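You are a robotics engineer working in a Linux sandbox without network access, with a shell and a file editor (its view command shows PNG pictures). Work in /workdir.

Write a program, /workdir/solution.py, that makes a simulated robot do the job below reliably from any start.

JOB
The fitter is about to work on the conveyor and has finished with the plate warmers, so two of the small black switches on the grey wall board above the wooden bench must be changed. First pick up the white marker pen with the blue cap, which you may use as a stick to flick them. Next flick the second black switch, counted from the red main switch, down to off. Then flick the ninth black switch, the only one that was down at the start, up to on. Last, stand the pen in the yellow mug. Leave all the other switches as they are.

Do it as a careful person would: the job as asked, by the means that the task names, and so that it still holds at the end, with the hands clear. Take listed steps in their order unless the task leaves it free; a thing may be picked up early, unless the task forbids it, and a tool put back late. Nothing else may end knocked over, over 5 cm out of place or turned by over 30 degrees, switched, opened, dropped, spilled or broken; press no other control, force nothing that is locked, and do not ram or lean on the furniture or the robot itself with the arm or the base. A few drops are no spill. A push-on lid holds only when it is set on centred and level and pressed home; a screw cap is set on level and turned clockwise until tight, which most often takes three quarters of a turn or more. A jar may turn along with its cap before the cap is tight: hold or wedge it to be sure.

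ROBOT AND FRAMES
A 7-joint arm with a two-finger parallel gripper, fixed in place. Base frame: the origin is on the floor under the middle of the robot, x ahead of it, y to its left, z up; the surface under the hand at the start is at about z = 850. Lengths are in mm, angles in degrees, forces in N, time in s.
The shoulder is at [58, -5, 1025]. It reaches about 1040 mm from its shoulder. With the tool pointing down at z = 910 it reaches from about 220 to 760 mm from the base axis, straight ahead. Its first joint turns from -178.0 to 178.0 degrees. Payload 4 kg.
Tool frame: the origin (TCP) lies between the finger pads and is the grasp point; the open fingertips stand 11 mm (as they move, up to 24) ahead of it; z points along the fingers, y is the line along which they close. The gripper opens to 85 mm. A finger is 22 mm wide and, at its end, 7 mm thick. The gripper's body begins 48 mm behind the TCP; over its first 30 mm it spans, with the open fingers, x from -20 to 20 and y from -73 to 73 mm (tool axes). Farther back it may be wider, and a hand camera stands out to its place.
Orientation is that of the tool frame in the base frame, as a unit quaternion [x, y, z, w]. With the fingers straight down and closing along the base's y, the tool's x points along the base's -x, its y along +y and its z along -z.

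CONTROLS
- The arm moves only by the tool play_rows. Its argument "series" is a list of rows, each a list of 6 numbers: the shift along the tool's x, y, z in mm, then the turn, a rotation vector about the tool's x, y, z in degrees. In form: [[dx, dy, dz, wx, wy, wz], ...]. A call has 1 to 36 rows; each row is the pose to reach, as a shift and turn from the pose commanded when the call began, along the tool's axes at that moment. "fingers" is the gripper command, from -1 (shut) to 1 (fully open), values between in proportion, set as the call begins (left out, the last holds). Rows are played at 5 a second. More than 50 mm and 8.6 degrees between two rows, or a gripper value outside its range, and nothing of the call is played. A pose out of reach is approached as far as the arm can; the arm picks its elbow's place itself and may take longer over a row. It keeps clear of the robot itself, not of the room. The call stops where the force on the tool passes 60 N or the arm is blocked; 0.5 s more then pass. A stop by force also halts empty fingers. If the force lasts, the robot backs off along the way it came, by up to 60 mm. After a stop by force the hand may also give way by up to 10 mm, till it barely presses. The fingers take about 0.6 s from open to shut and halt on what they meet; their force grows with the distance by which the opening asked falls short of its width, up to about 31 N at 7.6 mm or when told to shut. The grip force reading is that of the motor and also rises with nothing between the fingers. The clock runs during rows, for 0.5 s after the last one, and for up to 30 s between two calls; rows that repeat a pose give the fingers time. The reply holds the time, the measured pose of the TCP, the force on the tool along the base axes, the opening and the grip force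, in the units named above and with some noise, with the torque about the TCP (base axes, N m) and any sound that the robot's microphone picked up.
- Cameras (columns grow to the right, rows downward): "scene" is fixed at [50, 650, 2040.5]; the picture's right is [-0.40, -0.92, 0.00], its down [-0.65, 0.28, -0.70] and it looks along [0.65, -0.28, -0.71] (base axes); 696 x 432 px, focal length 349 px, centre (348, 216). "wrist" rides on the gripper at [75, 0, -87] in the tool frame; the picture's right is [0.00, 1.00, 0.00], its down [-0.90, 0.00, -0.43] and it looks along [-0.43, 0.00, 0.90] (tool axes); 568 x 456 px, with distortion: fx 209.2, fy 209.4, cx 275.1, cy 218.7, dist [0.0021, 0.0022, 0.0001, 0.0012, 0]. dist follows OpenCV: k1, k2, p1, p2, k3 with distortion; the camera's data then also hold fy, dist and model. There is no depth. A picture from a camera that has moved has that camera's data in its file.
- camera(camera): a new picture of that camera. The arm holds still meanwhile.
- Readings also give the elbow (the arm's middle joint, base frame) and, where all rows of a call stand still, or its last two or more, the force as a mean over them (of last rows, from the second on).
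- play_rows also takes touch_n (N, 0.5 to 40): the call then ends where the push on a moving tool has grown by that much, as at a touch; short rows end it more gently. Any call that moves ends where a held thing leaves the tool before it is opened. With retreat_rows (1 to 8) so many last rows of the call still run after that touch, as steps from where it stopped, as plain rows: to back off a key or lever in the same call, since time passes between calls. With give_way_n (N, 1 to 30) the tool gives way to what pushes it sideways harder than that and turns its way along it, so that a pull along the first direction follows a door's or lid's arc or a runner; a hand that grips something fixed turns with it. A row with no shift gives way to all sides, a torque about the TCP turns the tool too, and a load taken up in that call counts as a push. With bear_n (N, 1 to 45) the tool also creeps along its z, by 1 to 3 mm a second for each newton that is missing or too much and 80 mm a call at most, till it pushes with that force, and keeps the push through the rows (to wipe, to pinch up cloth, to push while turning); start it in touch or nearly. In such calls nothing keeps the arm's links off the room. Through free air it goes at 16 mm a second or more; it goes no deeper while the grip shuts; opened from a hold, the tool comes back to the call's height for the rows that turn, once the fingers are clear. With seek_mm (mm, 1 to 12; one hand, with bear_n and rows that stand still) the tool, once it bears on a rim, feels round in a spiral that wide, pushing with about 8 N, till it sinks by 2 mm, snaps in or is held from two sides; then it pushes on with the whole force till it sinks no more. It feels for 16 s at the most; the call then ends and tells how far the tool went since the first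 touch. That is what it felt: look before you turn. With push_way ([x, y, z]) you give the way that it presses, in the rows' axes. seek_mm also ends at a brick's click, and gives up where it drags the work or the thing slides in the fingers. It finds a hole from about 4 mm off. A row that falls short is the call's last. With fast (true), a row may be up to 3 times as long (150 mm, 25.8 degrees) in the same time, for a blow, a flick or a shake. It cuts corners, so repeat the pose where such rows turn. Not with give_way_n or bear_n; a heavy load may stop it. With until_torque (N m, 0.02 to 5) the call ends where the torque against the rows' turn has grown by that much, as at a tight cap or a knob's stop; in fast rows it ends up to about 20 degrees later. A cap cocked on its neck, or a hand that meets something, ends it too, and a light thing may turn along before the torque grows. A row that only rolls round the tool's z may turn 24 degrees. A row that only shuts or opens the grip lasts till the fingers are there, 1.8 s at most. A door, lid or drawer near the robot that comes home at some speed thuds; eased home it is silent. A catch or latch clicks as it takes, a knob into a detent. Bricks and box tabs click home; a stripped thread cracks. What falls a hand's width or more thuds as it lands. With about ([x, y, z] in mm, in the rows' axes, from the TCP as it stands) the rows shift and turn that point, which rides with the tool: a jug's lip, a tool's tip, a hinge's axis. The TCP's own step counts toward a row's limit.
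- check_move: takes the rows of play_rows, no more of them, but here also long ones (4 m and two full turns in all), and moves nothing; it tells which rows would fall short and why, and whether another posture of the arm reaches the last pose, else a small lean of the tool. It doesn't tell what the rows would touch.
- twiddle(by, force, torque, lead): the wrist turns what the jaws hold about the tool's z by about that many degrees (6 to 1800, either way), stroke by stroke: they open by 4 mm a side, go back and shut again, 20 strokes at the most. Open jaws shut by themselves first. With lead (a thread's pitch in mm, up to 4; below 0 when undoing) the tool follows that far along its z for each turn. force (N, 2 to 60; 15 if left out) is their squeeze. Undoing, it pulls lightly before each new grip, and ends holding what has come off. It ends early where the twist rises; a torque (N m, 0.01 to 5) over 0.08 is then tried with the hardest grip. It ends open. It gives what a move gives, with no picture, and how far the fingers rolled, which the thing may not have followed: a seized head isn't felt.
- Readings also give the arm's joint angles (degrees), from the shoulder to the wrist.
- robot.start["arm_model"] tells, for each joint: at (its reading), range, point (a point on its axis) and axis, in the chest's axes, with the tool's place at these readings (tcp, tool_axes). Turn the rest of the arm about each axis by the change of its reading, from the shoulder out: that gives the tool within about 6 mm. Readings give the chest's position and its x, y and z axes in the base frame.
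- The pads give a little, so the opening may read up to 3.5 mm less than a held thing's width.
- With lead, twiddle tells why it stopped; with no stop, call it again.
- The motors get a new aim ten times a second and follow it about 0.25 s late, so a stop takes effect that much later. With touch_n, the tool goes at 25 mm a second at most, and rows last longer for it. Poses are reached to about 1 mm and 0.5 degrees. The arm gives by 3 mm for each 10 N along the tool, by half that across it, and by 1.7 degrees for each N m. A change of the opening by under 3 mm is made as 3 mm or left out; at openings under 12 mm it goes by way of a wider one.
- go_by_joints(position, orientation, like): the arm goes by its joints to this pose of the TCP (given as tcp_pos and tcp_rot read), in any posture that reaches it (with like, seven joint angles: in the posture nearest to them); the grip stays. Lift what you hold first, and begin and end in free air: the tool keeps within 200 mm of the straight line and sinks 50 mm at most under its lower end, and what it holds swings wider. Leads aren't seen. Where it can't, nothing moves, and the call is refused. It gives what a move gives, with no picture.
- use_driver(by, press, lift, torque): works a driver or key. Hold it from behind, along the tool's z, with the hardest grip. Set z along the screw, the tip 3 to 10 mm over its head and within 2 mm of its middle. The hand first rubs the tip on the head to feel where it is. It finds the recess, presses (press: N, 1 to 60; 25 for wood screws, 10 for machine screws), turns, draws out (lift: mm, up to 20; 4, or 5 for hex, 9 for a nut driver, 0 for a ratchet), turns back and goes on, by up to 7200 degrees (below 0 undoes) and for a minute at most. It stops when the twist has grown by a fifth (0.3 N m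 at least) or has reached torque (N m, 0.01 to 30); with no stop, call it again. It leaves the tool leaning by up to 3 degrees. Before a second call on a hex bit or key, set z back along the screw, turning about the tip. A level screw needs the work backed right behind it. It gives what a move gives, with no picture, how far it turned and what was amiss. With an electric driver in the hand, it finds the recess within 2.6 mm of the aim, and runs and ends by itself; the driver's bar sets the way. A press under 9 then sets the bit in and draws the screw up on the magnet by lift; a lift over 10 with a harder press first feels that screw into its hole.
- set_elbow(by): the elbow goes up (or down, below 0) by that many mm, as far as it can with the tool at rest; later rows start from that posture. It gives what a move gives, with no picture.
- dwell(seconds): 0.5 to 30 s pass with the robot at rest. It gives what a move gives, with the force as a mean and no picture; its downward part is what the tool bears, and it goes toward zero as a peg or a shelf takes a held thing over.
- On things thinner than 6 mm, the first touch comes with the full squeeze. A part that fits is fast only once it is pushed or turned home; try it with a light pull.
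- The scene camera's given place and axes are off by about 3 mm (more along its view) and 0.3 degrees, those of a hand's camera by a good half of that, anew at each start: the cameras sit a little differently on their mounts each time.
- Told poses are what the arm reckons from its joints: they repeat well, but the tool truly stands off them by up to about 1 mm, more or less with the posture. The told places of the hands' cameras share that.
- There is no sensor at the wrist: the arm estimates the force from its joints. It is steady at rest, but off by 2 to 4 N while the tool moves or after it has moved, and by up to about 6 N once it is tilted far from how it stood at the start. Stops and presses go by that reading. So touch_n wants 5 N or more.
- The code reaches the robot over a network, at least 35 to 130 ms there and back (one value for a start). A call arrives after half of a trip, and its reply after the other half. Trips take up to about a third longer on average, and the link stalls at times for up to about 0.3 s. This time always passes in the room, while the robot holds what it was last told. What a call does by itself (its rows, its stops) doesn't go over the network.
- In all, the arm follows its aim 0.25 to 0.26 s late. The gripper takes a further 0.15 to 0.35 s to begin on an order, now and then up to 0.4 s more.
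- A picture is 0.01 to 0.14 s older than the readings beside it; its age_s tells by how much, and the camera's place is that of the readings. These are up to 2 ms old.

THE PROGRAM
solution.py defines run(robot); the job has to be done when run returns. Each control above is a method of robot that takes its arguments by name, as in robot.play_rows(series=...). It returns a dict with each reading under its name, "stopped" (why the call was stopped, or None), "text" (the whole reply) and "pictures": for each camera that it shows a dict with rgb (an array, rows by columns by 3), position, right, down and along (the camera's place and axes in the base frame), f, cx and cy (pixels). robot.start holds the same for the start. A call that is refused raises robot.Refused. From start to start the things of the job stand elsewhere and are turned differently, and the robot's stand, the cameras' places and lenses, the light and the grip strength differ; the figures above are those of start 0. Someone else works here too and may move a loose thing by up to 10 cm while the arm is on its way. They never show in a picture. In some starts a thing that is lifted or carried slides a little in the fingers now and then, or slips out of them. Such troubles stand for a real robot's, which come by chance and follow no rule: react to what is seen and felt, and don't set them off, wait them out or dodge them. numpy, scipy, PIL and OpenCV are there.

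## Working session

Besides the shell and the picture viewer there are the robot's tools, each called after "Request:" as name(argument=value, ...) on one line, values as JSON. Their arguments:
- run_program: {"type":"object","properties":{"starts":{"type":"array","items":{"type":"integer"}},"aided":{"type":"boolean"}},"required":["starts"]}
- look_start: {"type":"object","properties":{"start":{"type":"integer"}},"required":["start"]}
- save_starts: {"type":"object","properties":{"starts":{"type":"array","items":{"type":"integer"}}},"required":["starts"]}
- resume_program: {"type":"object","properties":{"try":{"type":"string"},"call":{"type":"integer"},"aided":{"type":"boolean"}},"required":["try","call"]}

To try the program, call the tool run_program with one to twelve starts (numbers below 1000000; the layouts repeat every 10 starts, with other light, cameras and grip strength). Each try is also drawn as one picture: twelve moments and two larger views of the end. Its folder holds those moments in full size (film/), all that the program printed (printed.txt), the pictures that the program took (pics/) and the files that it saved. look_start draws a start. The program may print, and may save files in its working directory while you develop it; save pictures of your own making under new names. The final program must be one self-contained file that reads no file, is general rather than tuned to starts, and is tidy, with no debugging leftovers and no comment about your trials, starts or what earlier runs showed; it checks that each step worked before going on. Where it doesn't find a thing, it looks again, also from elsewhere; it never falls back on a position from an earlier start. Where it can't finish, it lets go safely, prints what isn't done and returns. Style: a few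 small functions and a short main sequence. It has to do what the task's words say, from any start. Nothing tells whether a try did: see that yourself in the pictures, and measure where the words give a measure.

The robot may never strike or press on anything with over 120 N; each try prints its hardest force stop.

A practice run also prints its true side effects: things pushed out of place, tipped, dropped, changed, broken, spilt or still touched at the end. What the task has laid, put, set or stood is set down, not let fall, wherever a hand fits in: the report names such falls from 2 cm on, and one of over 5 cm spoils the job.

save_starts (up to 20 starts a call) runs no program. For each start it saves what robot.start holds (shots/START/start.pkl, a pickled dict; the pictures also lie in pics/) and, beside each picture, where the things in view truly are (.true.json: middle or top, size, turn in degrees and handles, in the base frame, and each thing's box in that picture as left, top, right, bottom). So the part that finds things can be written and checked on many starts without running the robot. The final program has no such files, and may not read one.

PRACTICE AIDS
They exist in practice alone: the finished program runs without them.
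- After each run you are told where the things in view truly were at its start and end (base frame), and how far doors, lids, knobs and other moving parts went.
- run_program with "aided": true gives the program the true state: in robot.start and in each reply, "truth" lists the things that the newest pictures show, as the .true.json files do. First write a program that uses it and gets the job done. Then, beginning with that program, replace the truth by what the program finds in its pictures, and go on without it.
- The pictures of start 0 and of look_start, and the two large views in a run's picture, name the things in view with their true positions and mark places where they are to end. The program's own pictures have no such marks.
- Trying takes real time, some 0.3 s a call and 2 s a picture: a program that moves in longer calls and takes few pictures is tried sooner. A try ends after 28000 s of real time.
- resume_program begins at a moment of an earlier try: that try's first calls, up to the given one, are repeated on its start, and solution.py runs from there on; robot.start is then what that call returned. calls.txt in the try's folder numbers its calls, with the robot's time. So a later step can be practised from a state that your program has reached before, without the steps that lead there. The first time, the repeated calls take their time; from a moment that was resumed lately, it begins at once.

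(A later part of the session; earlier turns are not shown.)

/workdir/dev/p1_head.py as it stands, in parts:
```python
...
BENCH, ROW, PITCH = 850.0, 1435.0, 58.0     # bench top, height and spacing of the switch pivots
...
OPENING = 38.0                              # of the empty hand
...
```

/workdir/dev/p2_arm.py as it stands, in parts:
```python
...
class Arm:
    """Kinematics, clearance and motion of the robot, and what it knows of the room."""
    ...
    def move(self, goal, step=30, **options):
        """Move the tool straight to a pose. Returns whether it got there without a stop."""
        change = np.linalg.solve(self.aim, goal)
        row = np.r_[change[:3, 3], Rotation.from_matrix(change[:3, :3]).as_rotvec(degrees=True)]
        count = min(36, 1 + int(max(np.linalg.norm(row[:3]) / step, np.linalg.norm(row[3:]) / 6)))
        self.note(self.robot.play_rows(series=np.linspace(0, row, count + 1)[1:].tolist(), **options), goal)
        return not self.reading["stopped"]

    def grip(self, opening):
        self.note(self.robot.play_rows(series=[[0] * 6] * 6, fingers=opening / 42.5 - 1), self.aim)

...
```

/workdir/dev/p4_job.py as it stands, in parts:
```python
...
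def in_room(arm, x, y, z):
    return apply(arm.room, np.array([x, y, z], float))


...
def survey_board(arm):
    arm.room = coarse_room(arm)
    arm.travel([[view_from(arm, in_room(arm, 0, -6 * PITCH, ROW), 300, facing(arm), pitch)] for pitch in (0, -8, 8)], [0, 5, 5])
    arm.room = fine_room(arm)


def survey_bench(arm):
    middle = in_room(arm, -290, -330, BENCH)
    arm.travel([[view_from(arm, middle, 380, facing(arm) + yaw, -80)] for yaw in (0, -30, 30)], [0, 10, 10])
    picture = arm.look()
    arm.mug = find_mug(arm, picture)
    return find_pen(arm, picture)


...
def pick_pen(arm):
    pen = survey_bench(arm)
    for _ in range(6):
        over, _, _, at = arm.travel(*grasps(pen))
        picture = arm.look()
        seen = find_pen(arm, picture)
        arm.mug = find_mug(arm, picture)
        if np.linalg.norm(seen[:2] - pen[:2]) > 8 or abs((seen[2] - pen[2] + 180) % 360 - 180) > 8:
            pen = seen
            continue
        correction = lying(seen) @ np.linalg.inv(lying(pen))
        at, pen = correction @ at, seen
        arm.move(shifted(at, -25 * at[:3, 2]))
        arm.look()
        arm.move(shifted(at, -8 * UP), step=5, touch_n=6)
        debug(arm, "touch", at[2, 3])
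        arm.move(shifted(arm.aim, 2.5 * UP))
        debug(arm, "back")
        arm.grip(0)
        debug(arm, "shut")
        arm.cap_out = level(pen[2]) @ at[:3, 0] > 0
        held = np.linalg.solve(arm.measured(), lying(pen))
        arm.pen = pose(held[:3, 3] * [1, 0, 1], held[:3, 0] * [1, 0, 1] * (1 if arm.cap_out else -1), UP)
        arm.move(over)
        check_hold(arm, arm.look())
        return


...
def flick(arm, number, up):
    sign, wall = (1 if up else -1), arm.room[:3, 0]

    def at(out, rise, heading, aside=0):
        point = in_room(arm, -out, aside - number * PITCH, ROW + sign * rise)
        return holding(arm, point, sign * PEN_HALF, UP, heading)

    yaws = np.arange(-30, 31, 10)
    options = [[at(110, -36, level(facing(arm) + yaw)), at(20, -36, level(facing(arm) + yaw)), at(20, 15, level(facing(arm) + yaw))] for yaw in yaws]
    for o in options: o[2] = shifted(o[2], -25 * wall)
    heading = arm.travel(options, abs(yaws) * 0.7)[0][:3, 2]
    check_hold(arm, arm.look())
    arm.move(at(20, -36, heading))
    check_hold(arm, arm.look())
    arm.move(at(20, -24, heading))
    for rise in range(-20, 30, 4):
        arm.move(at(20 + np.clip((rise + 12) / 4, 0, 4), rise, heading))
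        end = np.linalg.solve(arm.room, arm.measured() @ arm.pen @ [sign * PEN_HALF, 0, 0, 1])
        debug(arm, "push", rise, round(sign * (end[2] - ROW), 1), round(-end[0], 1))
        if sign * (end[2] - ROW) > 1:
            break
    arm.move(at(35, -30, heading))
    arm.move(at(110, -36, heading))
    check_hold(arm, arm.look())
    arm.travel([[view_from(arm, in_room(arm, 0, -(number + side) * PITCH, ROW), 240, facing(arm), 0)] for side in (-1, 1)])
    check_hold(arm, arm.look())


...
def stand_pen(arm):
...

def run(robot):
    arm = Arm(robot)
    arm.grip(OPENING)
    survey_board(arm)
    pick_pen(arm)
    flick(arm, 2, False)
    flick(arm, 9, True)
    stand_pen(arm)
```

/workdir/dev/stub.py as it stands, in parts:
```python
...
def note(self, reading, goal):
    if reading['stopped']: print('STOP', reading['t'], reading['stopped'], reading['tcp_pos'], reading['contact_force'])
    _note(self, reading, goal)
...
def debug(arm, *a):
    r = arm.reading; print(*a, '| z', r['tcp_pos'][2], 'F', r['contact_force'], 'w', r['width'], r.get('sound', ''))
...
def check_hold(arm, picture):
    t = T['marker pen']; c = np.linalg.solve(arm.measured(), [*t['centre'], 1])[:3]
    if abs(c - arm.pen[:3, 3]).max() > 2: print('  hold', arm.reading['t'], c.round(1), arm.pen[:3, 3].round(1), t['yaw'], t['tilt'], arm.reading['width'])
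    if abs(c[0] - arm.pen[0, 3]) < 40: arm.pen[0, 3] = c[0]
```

Request:
run_program(starts=[1,2], aided=true)

```text
start 1: the program crashed; ended at 35 s after 22 calls; force stops 0; side effects: none; picture: runs/007_start1/film.png
truly, at the start (base frame, mm): marker pen middle [473.0, 116.0, 859.0], turned -123.0 degrees; conveyor breaker middle [700.0, 334.0, 1443.0], turned to 60.0 degrees (shut 0.0, open 60.0); warmers breaker middle [700.0, -72.0, 1427.0], turned to -0.0 degrees (shut 0.0, open 60.0); mug middle [334.0, 394.0, 896.0], turned 165.0 degrees; test pump lever middle [630.0, -173.0, 1160.0], turned to -0.0 degrees (shut 0.0, open 30.0); test pump bleed switch middle [539.0, -270.0, 900.0], turned to -0.0 degrees (shut 0.0, open 90.0); water pump pliers middle [310.0, -99.0, 858.0], turned 85.0 degrees; bench breaker middle [700.0, -130.0, 1443.0], turned to 60.0 degrees (shut 0.0, open 60.0); potwash breaker middle [700.0, -14.0, 1443.0], turned to 60.0 degrees (shut 0.0, open 60.0); crushers breaker middle [700.0, -188.0, 1443.0], turned to 60.0 degrees (shut 0.0, open 60.0); tape measure middle [320.0, -350.0, 883.0], turned -60.0 degrees; lift breaker middle [700.0, 44.0, 1443.0], turned to 60.0 degrees (shut 0.0, open 60.0); baler breaker middle [700.0, -246.0, 1443.0], turned to 60.0 degrees (shut 0.0, open 60.0); cold tap middle [649.0, 235.0, 936.0], turned -90.0 degrees; cutlery breaker middle [700.0, 102.0, 1443.0], turned to 60.0 degrees (shut 0.0, open 60.0)
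truly, at the end (base frame, mm): marker pen middle [461.0, 114.0, 860.0], turned -129.0 degrees; conveyor breaker middle [700.0, 334.0, 1443.0], turned to 60.0 degrees (shut 0.0, open 60.0); warmers breaker middle [700.0, -72.0, 1427.0], turned to -0.0 degrees (shut 0.0, open 60.0); mug middle [334.0, 394.0, 896.0], turned 165.0 degrees; water pump pliers middle [310.0, -99.0, 858.0], turned 85.0 degrees; standpipe middle [480.0, 345.0, 985.0], turned 0.0 degrees; cold tap middle [649.0, 235.0, 936.0], turned -90.0 degrees; standpipe middle [480.0, 420.0, 985.0], turned 0.0 degrees; test pump lever middle [630.0, -173.0, 1160.0], turned to -0.0 degrees (shut 0.0, open 30.0); hot tap middle [649.0, 345.0, 936.0], turned -90.0 degrees; standpipe middle [480.0, 495.0, 985.0], turned 0.0 degrees; tape measure middle [320.0, -350.0, 883.0], turned -60.0 degrees
truly, parts that move: conveyor breaker turns from 0 (shut) to 60 (open) degrees: 60 at the start, 60 to 60 on the way, 60 at the end; warmers breaker turns from 0 (shut) to 60 (open) degrees: -0 at the start, -0 to -0 on the way, -0 at the end; test pump lever turns from 0 (shut) to 30 (open) degrees: -0 at the start, -0 to -0 on the way, -0 at the end; test pump bleed switch turns from 0 (shut) to 90 (open) degrees: -0 at the start, -0 to -0 on the way, -0 at the end; bench breaker turns from 0 (shut) to 60 (open) degrees: 60 at the start, 60 to 60 on the way, 60 at the end; potwash breaker turns from 0 (shut) to 60 (open) degrees: 60 at the start, 60 to 60 on the way, 60 at the end; crushers breaker turns from 0 (shut) to 60 (open) degrees: 60 at the start, 60 to 60 on the way, 60 at the end; lift breaker turns from 0 (shut) to 60 (open) degrees: 60 at the start, 60 to 60 on the way, 60 at the end
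STOP 30.8 stopped in row 7: the force on the tool changed by as much as was asked; the commanded pose now lies on the row's line, as far along as the tool got [449.8, 80.5, 873.9] [-0.8, -0.7, -0.1]
touch 877.0455160266292 | z 873.9 F [-0.8, -0.7, -0.1] w 38.1 
back | z 875.7 F [-0.5, -1.1, 1.4] w 38.1 
shut | z 875.7 F [-0.5, -1.1, 1.5] w 23.2 
STOP 35.2 stopped in row 4: the held thing left the tool; the commanded pose is now the measured one [441.8, 68.3, 966.6] [-0.4, 1.5, -1.7]
Traceback (most recent call last):
  File "solution.py", line 411, in run
    pick_pen(arm)
    ~~~~~~~~^^^^^
  File "solution.py", line 337, in pick_pen
    arm.move(over)
    ~~~~~~~~^^^^^^
  File "solution.py", line 245, in move
    self.note(self.robot.play_rows(series=np.linspace(0, row, count + 1)[1:].tolist(), **options), goal)
    ~~~~~~~~~^^^^^^^^^^^^^^^^^^^^^^^^^^^^^^^^^^^^^^^^^^^^^^^^^^^^^^^^^^^^^^^^^^^^^^^^^^^^^^^^^^^^^^^^^^^
  File "solution.py", line 432, in note
    _note(self, reading, goal)
    ~~~~~^^^^^^^^^^^^^^^^^^^^^
  File "solution.py", line 256, in note
    raise PenLost("the pen slipped out of the fingers")
<run_path>.PenLost: the pen slipped out of the fingers

start 2: the program ran to its end; ended at 132 s after 95 calls; force stops 0; side effects: none; picture: runs/007_start2/film.png
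truly, at the start (base frame, mm): marker pen middle [66.0, -461.0, 859.0], turned -161.0 degrees; conveyor breaker middle [434.0, -650.0, 1443.0], turned to 60.0 degrees (shut 0.0, open 60.0); warmers breaker middle [28.0, -650.0, 1427.0], turned to -0.0 degrees (shut 0.0, open 60.0); mug middle [449.0, -274.0, 896.0], turned 102.0 degrees; standpipe middle [445.0, -430.0, 985.0], turned -90.0 degrees; standpipe middle [520.0, -430.0, 985.0], turned -90.0 degrees
truly, at the end (base frame, mm): marker pen middle [455.0, -308.0, 922.0], turned 99.0 degrees; conveyor breaker middle [434.0, -650.0, 1427.0], turned to -0.0 degrees (shut 0.0, open 60.0); warmers breaker middle [28.0, -650.0, 1443.0], turned to 60.0 degrees (shut 0.0, open 60.0); mug middle [449.0, -274.0, 896.0], turned 102.0 degrees; standpipe middle [445.0, -430.0, 985.0], turned -90.0 degrees; water pump pliers middle [1.0, -260.0, 858.0], turned -5.0 degrees; standpipe middle [520.0, -430.0, 985.0], turned -90.0 degrees; cold tap middle [335.0, -599.0, 936.0], turned 180.0 degrees; standpipe middle [595.0, -430.0, 985.0], turned -90.0 degrees; test pump lever middle [-73.0, -580.0, 1160.0], turned to -0.0 degrees (shut 0.0, open 30.0)
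truly, parts that move: conveyor breaker turns from 0 (shut) to 60 (open) degrees: 60 at the start, -0 to 60 on the way, -0 at the end; warmers breaker turns from 0 (shut) to 60 (open) degrees: -0 at the start, -0 to 60 on the way, 60 at the end; main breaker turns from 0 (shut) to 60 (open) degrees: 60 at the start, 60 to 60 on the way, 60 at the end; dishwasher breaker turns from 0 (shut) to 60 (open) degrees: 60 at the start, 60 to 60 on the way, 60 at the end; disposer breaker turns from 0 (shut) to 60 (open) degrees: 60 at the start, 60 to 60 on the way, 60 at the end; extractor breaker turns from 0 (shut) to 60 (open) degrees: 60 at the start, 60 to 60 on the way, 60 at the end; cutlery breaker turns from 0 (shut) to 60 (open) degrees: 60 at the start, 60 to 60 on the way, 60 at the end; glasswashers breaker turns from 0 (shut) to 60 (open) degrees: 60 at the start, 60 to 60 on the way, 60 at the end
STOP 39.8 stopped in row 7: the force on the tool changed by as much as was asked; the commanded pose now lies on the row's line, as far along as the tool got [100.5, -443.6, 877.3] [-0.1, 1.2, 0.7]
touch 879.256850301028 | z 877.3 F [-0.1, 1.2, 0.7] w 38.9 
back | z 879.3 F [0.0, 1.3, 0.1] w 38.4 
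shut | z 879.3 F [0.1, 1.4, 0.2] w 18.5 
  hold 52.8 [36.7 -2.1 21. ] [37.4 -0.  20.9] 73.0 91 18.0
push -20 -20.7 20.4 | z 1484.7 F [1.3, 1.3, 0.5] w 18.0 
push -16 -20.5 20.5 | z 1484.4 F [1.9, 0.6, 4.7] w 18.0 
push -12 -19.7 20.9 | z 1483.4 F [2.3, 0.7, 9.1] w 18.0 
push -8 -17.5 22.8 | z 1481.2 F [2.5, 2.7, 9.5] w 18.0 
push -4 -12.3 25.3 | z 1476.1 F [1.3, 4.9, 8.4] w 18.0 
push 0 -7.6 26.4 | z 1471.4 F [1.3, 5.2, 7.7] w 18.0 
push 4 3.0 24.4 | z 1461.0 F [0.9, 1.5, 2.6] w 18.0 
  hold 63.4 [37.7 -2.2 21. ] [37.5 -0.  20.9] -15.0 90 18.0
  hold 75.6 [37.7 -2.2 20.3] [37.3 -0.  20.9] -62.0 90 17.5
  hold 77.1 [37.4 -2.2 19.9] [37.7 -0.  20.9] -54.0 90 17.5
push -20 -20.1 20.4 | z 1311.0 F [0.6, 1.8, 0.5] w 17.5 
push -16 -19.7 20.9 | z 1311.5 F [-0.1, 3.5, -8.1] w 17.5 
push -12 -13.7 21.3 | z 1317.4 F [0.1, 4.3, -8.6] w 17.5 
push -8 -9.1 22.7 | z 1321.9 F [1.3, 4.2, -6.9] w 17.5 
push -4 -5.5 23.2 | z 1325.6 F [0.8, 3.9, -8.6] w 17.5 
push 0 -1.5 23.2 | z 1329.6 F [1.1, 1.1, 1.4] w 17.5 
push 4 3.9 24.0 | z 1335.0 F [1.1, 1.2, 1.8] w 17.5 
  hold 87.4 [37.9 -2.  20.1] [37.4 -0.  20.9] 76.0 91 17.5
  hold 93.2 [35.2 -2.4 19.2] [37.9 -0.  20.9] 86.0 92 17.5
  hold 112.7 [33.7 -1.7 23.8] [34.3 -0.  20.9] 91.0 79 17.5
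STOP 118.7 stopped in row 26: the force on the tool changed by as much as was asked; the commanded pose now lies on the row's line, as far along as the tool got [452.7, -285.2, 962.0] [2.4, 0.2, 1.3]
floor 963.7383524126283 | z 962.0 F [2.4, 0.2, 1.3] w 17.5
```

View /workdir/runs/007_start2/film.png

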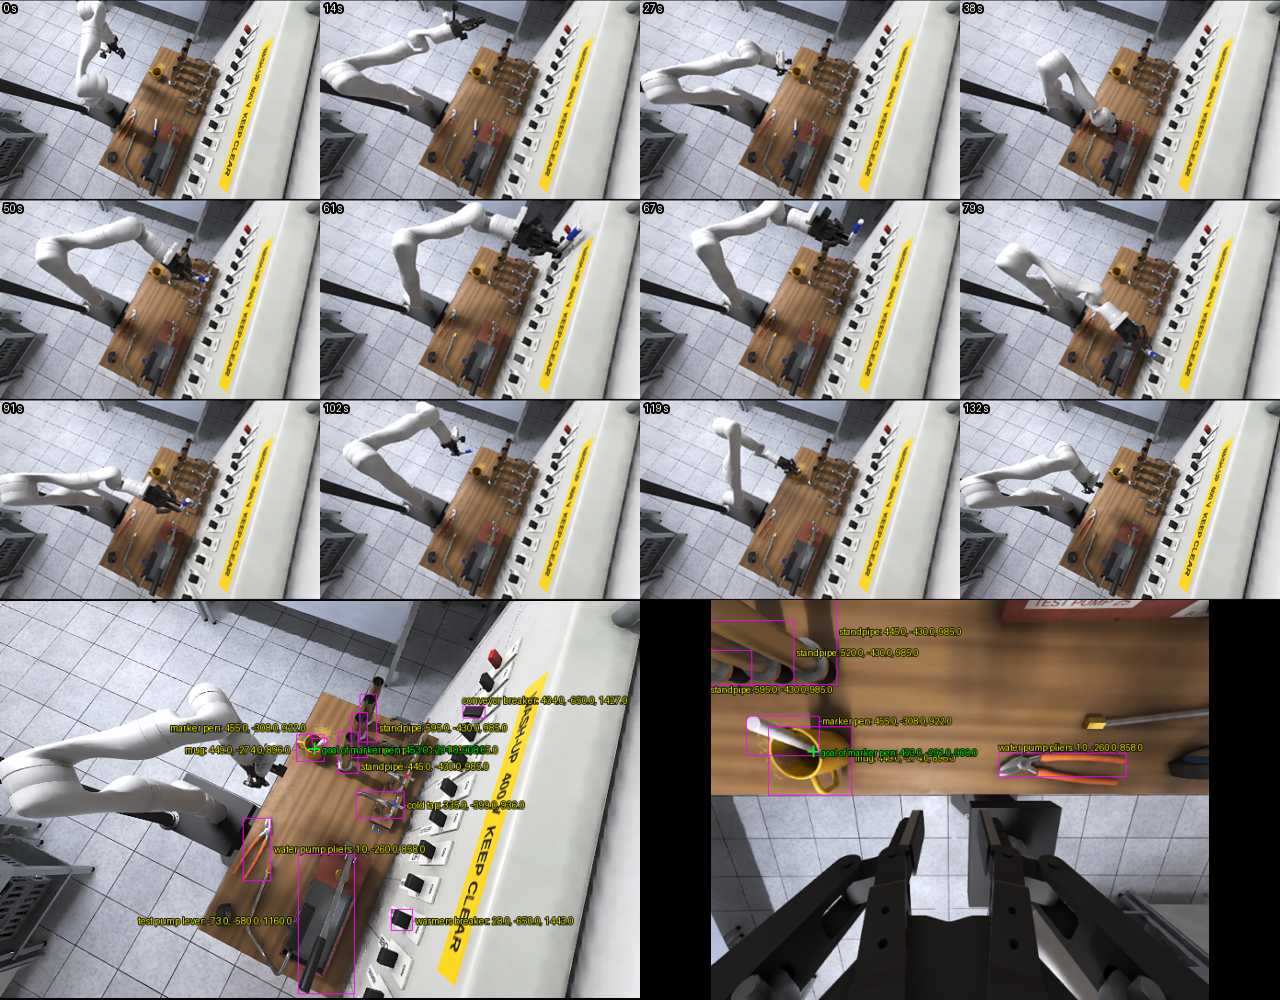

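```bash
cd /workdir/dev && python3 - <<'E'
s=open('p4_job.py').read()
s=s[:s.index('def run(robot)')]+'''def run(robot):
    arm = Arm(robot)
    arm.grip(OPENING)
    survey_board(arm)
    todo = [lambda: flick(arm, 2, False), lambda: flick(arm, 9, True), lambda: stand_pen(arm)]
    for _ in range(5):
        try:
            pick_pen(arm)
            while todo:
                todo[0]()
                todo.pop(0)
            return
        except PenLost as e:
            print(e)
            arm.grip(OPENING)
'''
s=s.replace("in_room(arm, -290, -330, BENCH)","in_room(arm, -270, -330, BENCH)").replace("middle, 380,","middle, 420,")
s=s.replace('''        debug(arm, "push", rise, round(sign * (end[2] - ROW), 1), round(-end[0], 1))
''','''        print(f"[{rise} {sign * (end[2] - ROW):.0f} {-end[0]:.0f} F{arm.reading['contact_force'][2]:.0f}]", end="")
''').replace('''    arm.move(at(35, -30, heading))''','''    print()
    arm.move(at(35, -30, heading))''').replace('''        debug(arm, "touch", at[2, 3])
''','').replace('''        debug(arm, "back")
''','').replace('debug(arm, "shut")','debug(arm, "shut", at[2, 3].round(1), at[2, :3].round(2))')
open('p4_job.py','w').write(s)
s=open('stub.py').read()
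s=s.replace("reading['stopped'], reading","reading['stopped'][:50], reading").replace("abs(c - arm.pen[:3, 3]).max() > 2","abs(c - arm.pen[:3, 3]).max() > 2.5")
open('stub.py','w').write(s)
E
cat p1_head.py p2_arm.py p4_job.py stub.py > ../solution.py
```

```text
(no output)
```

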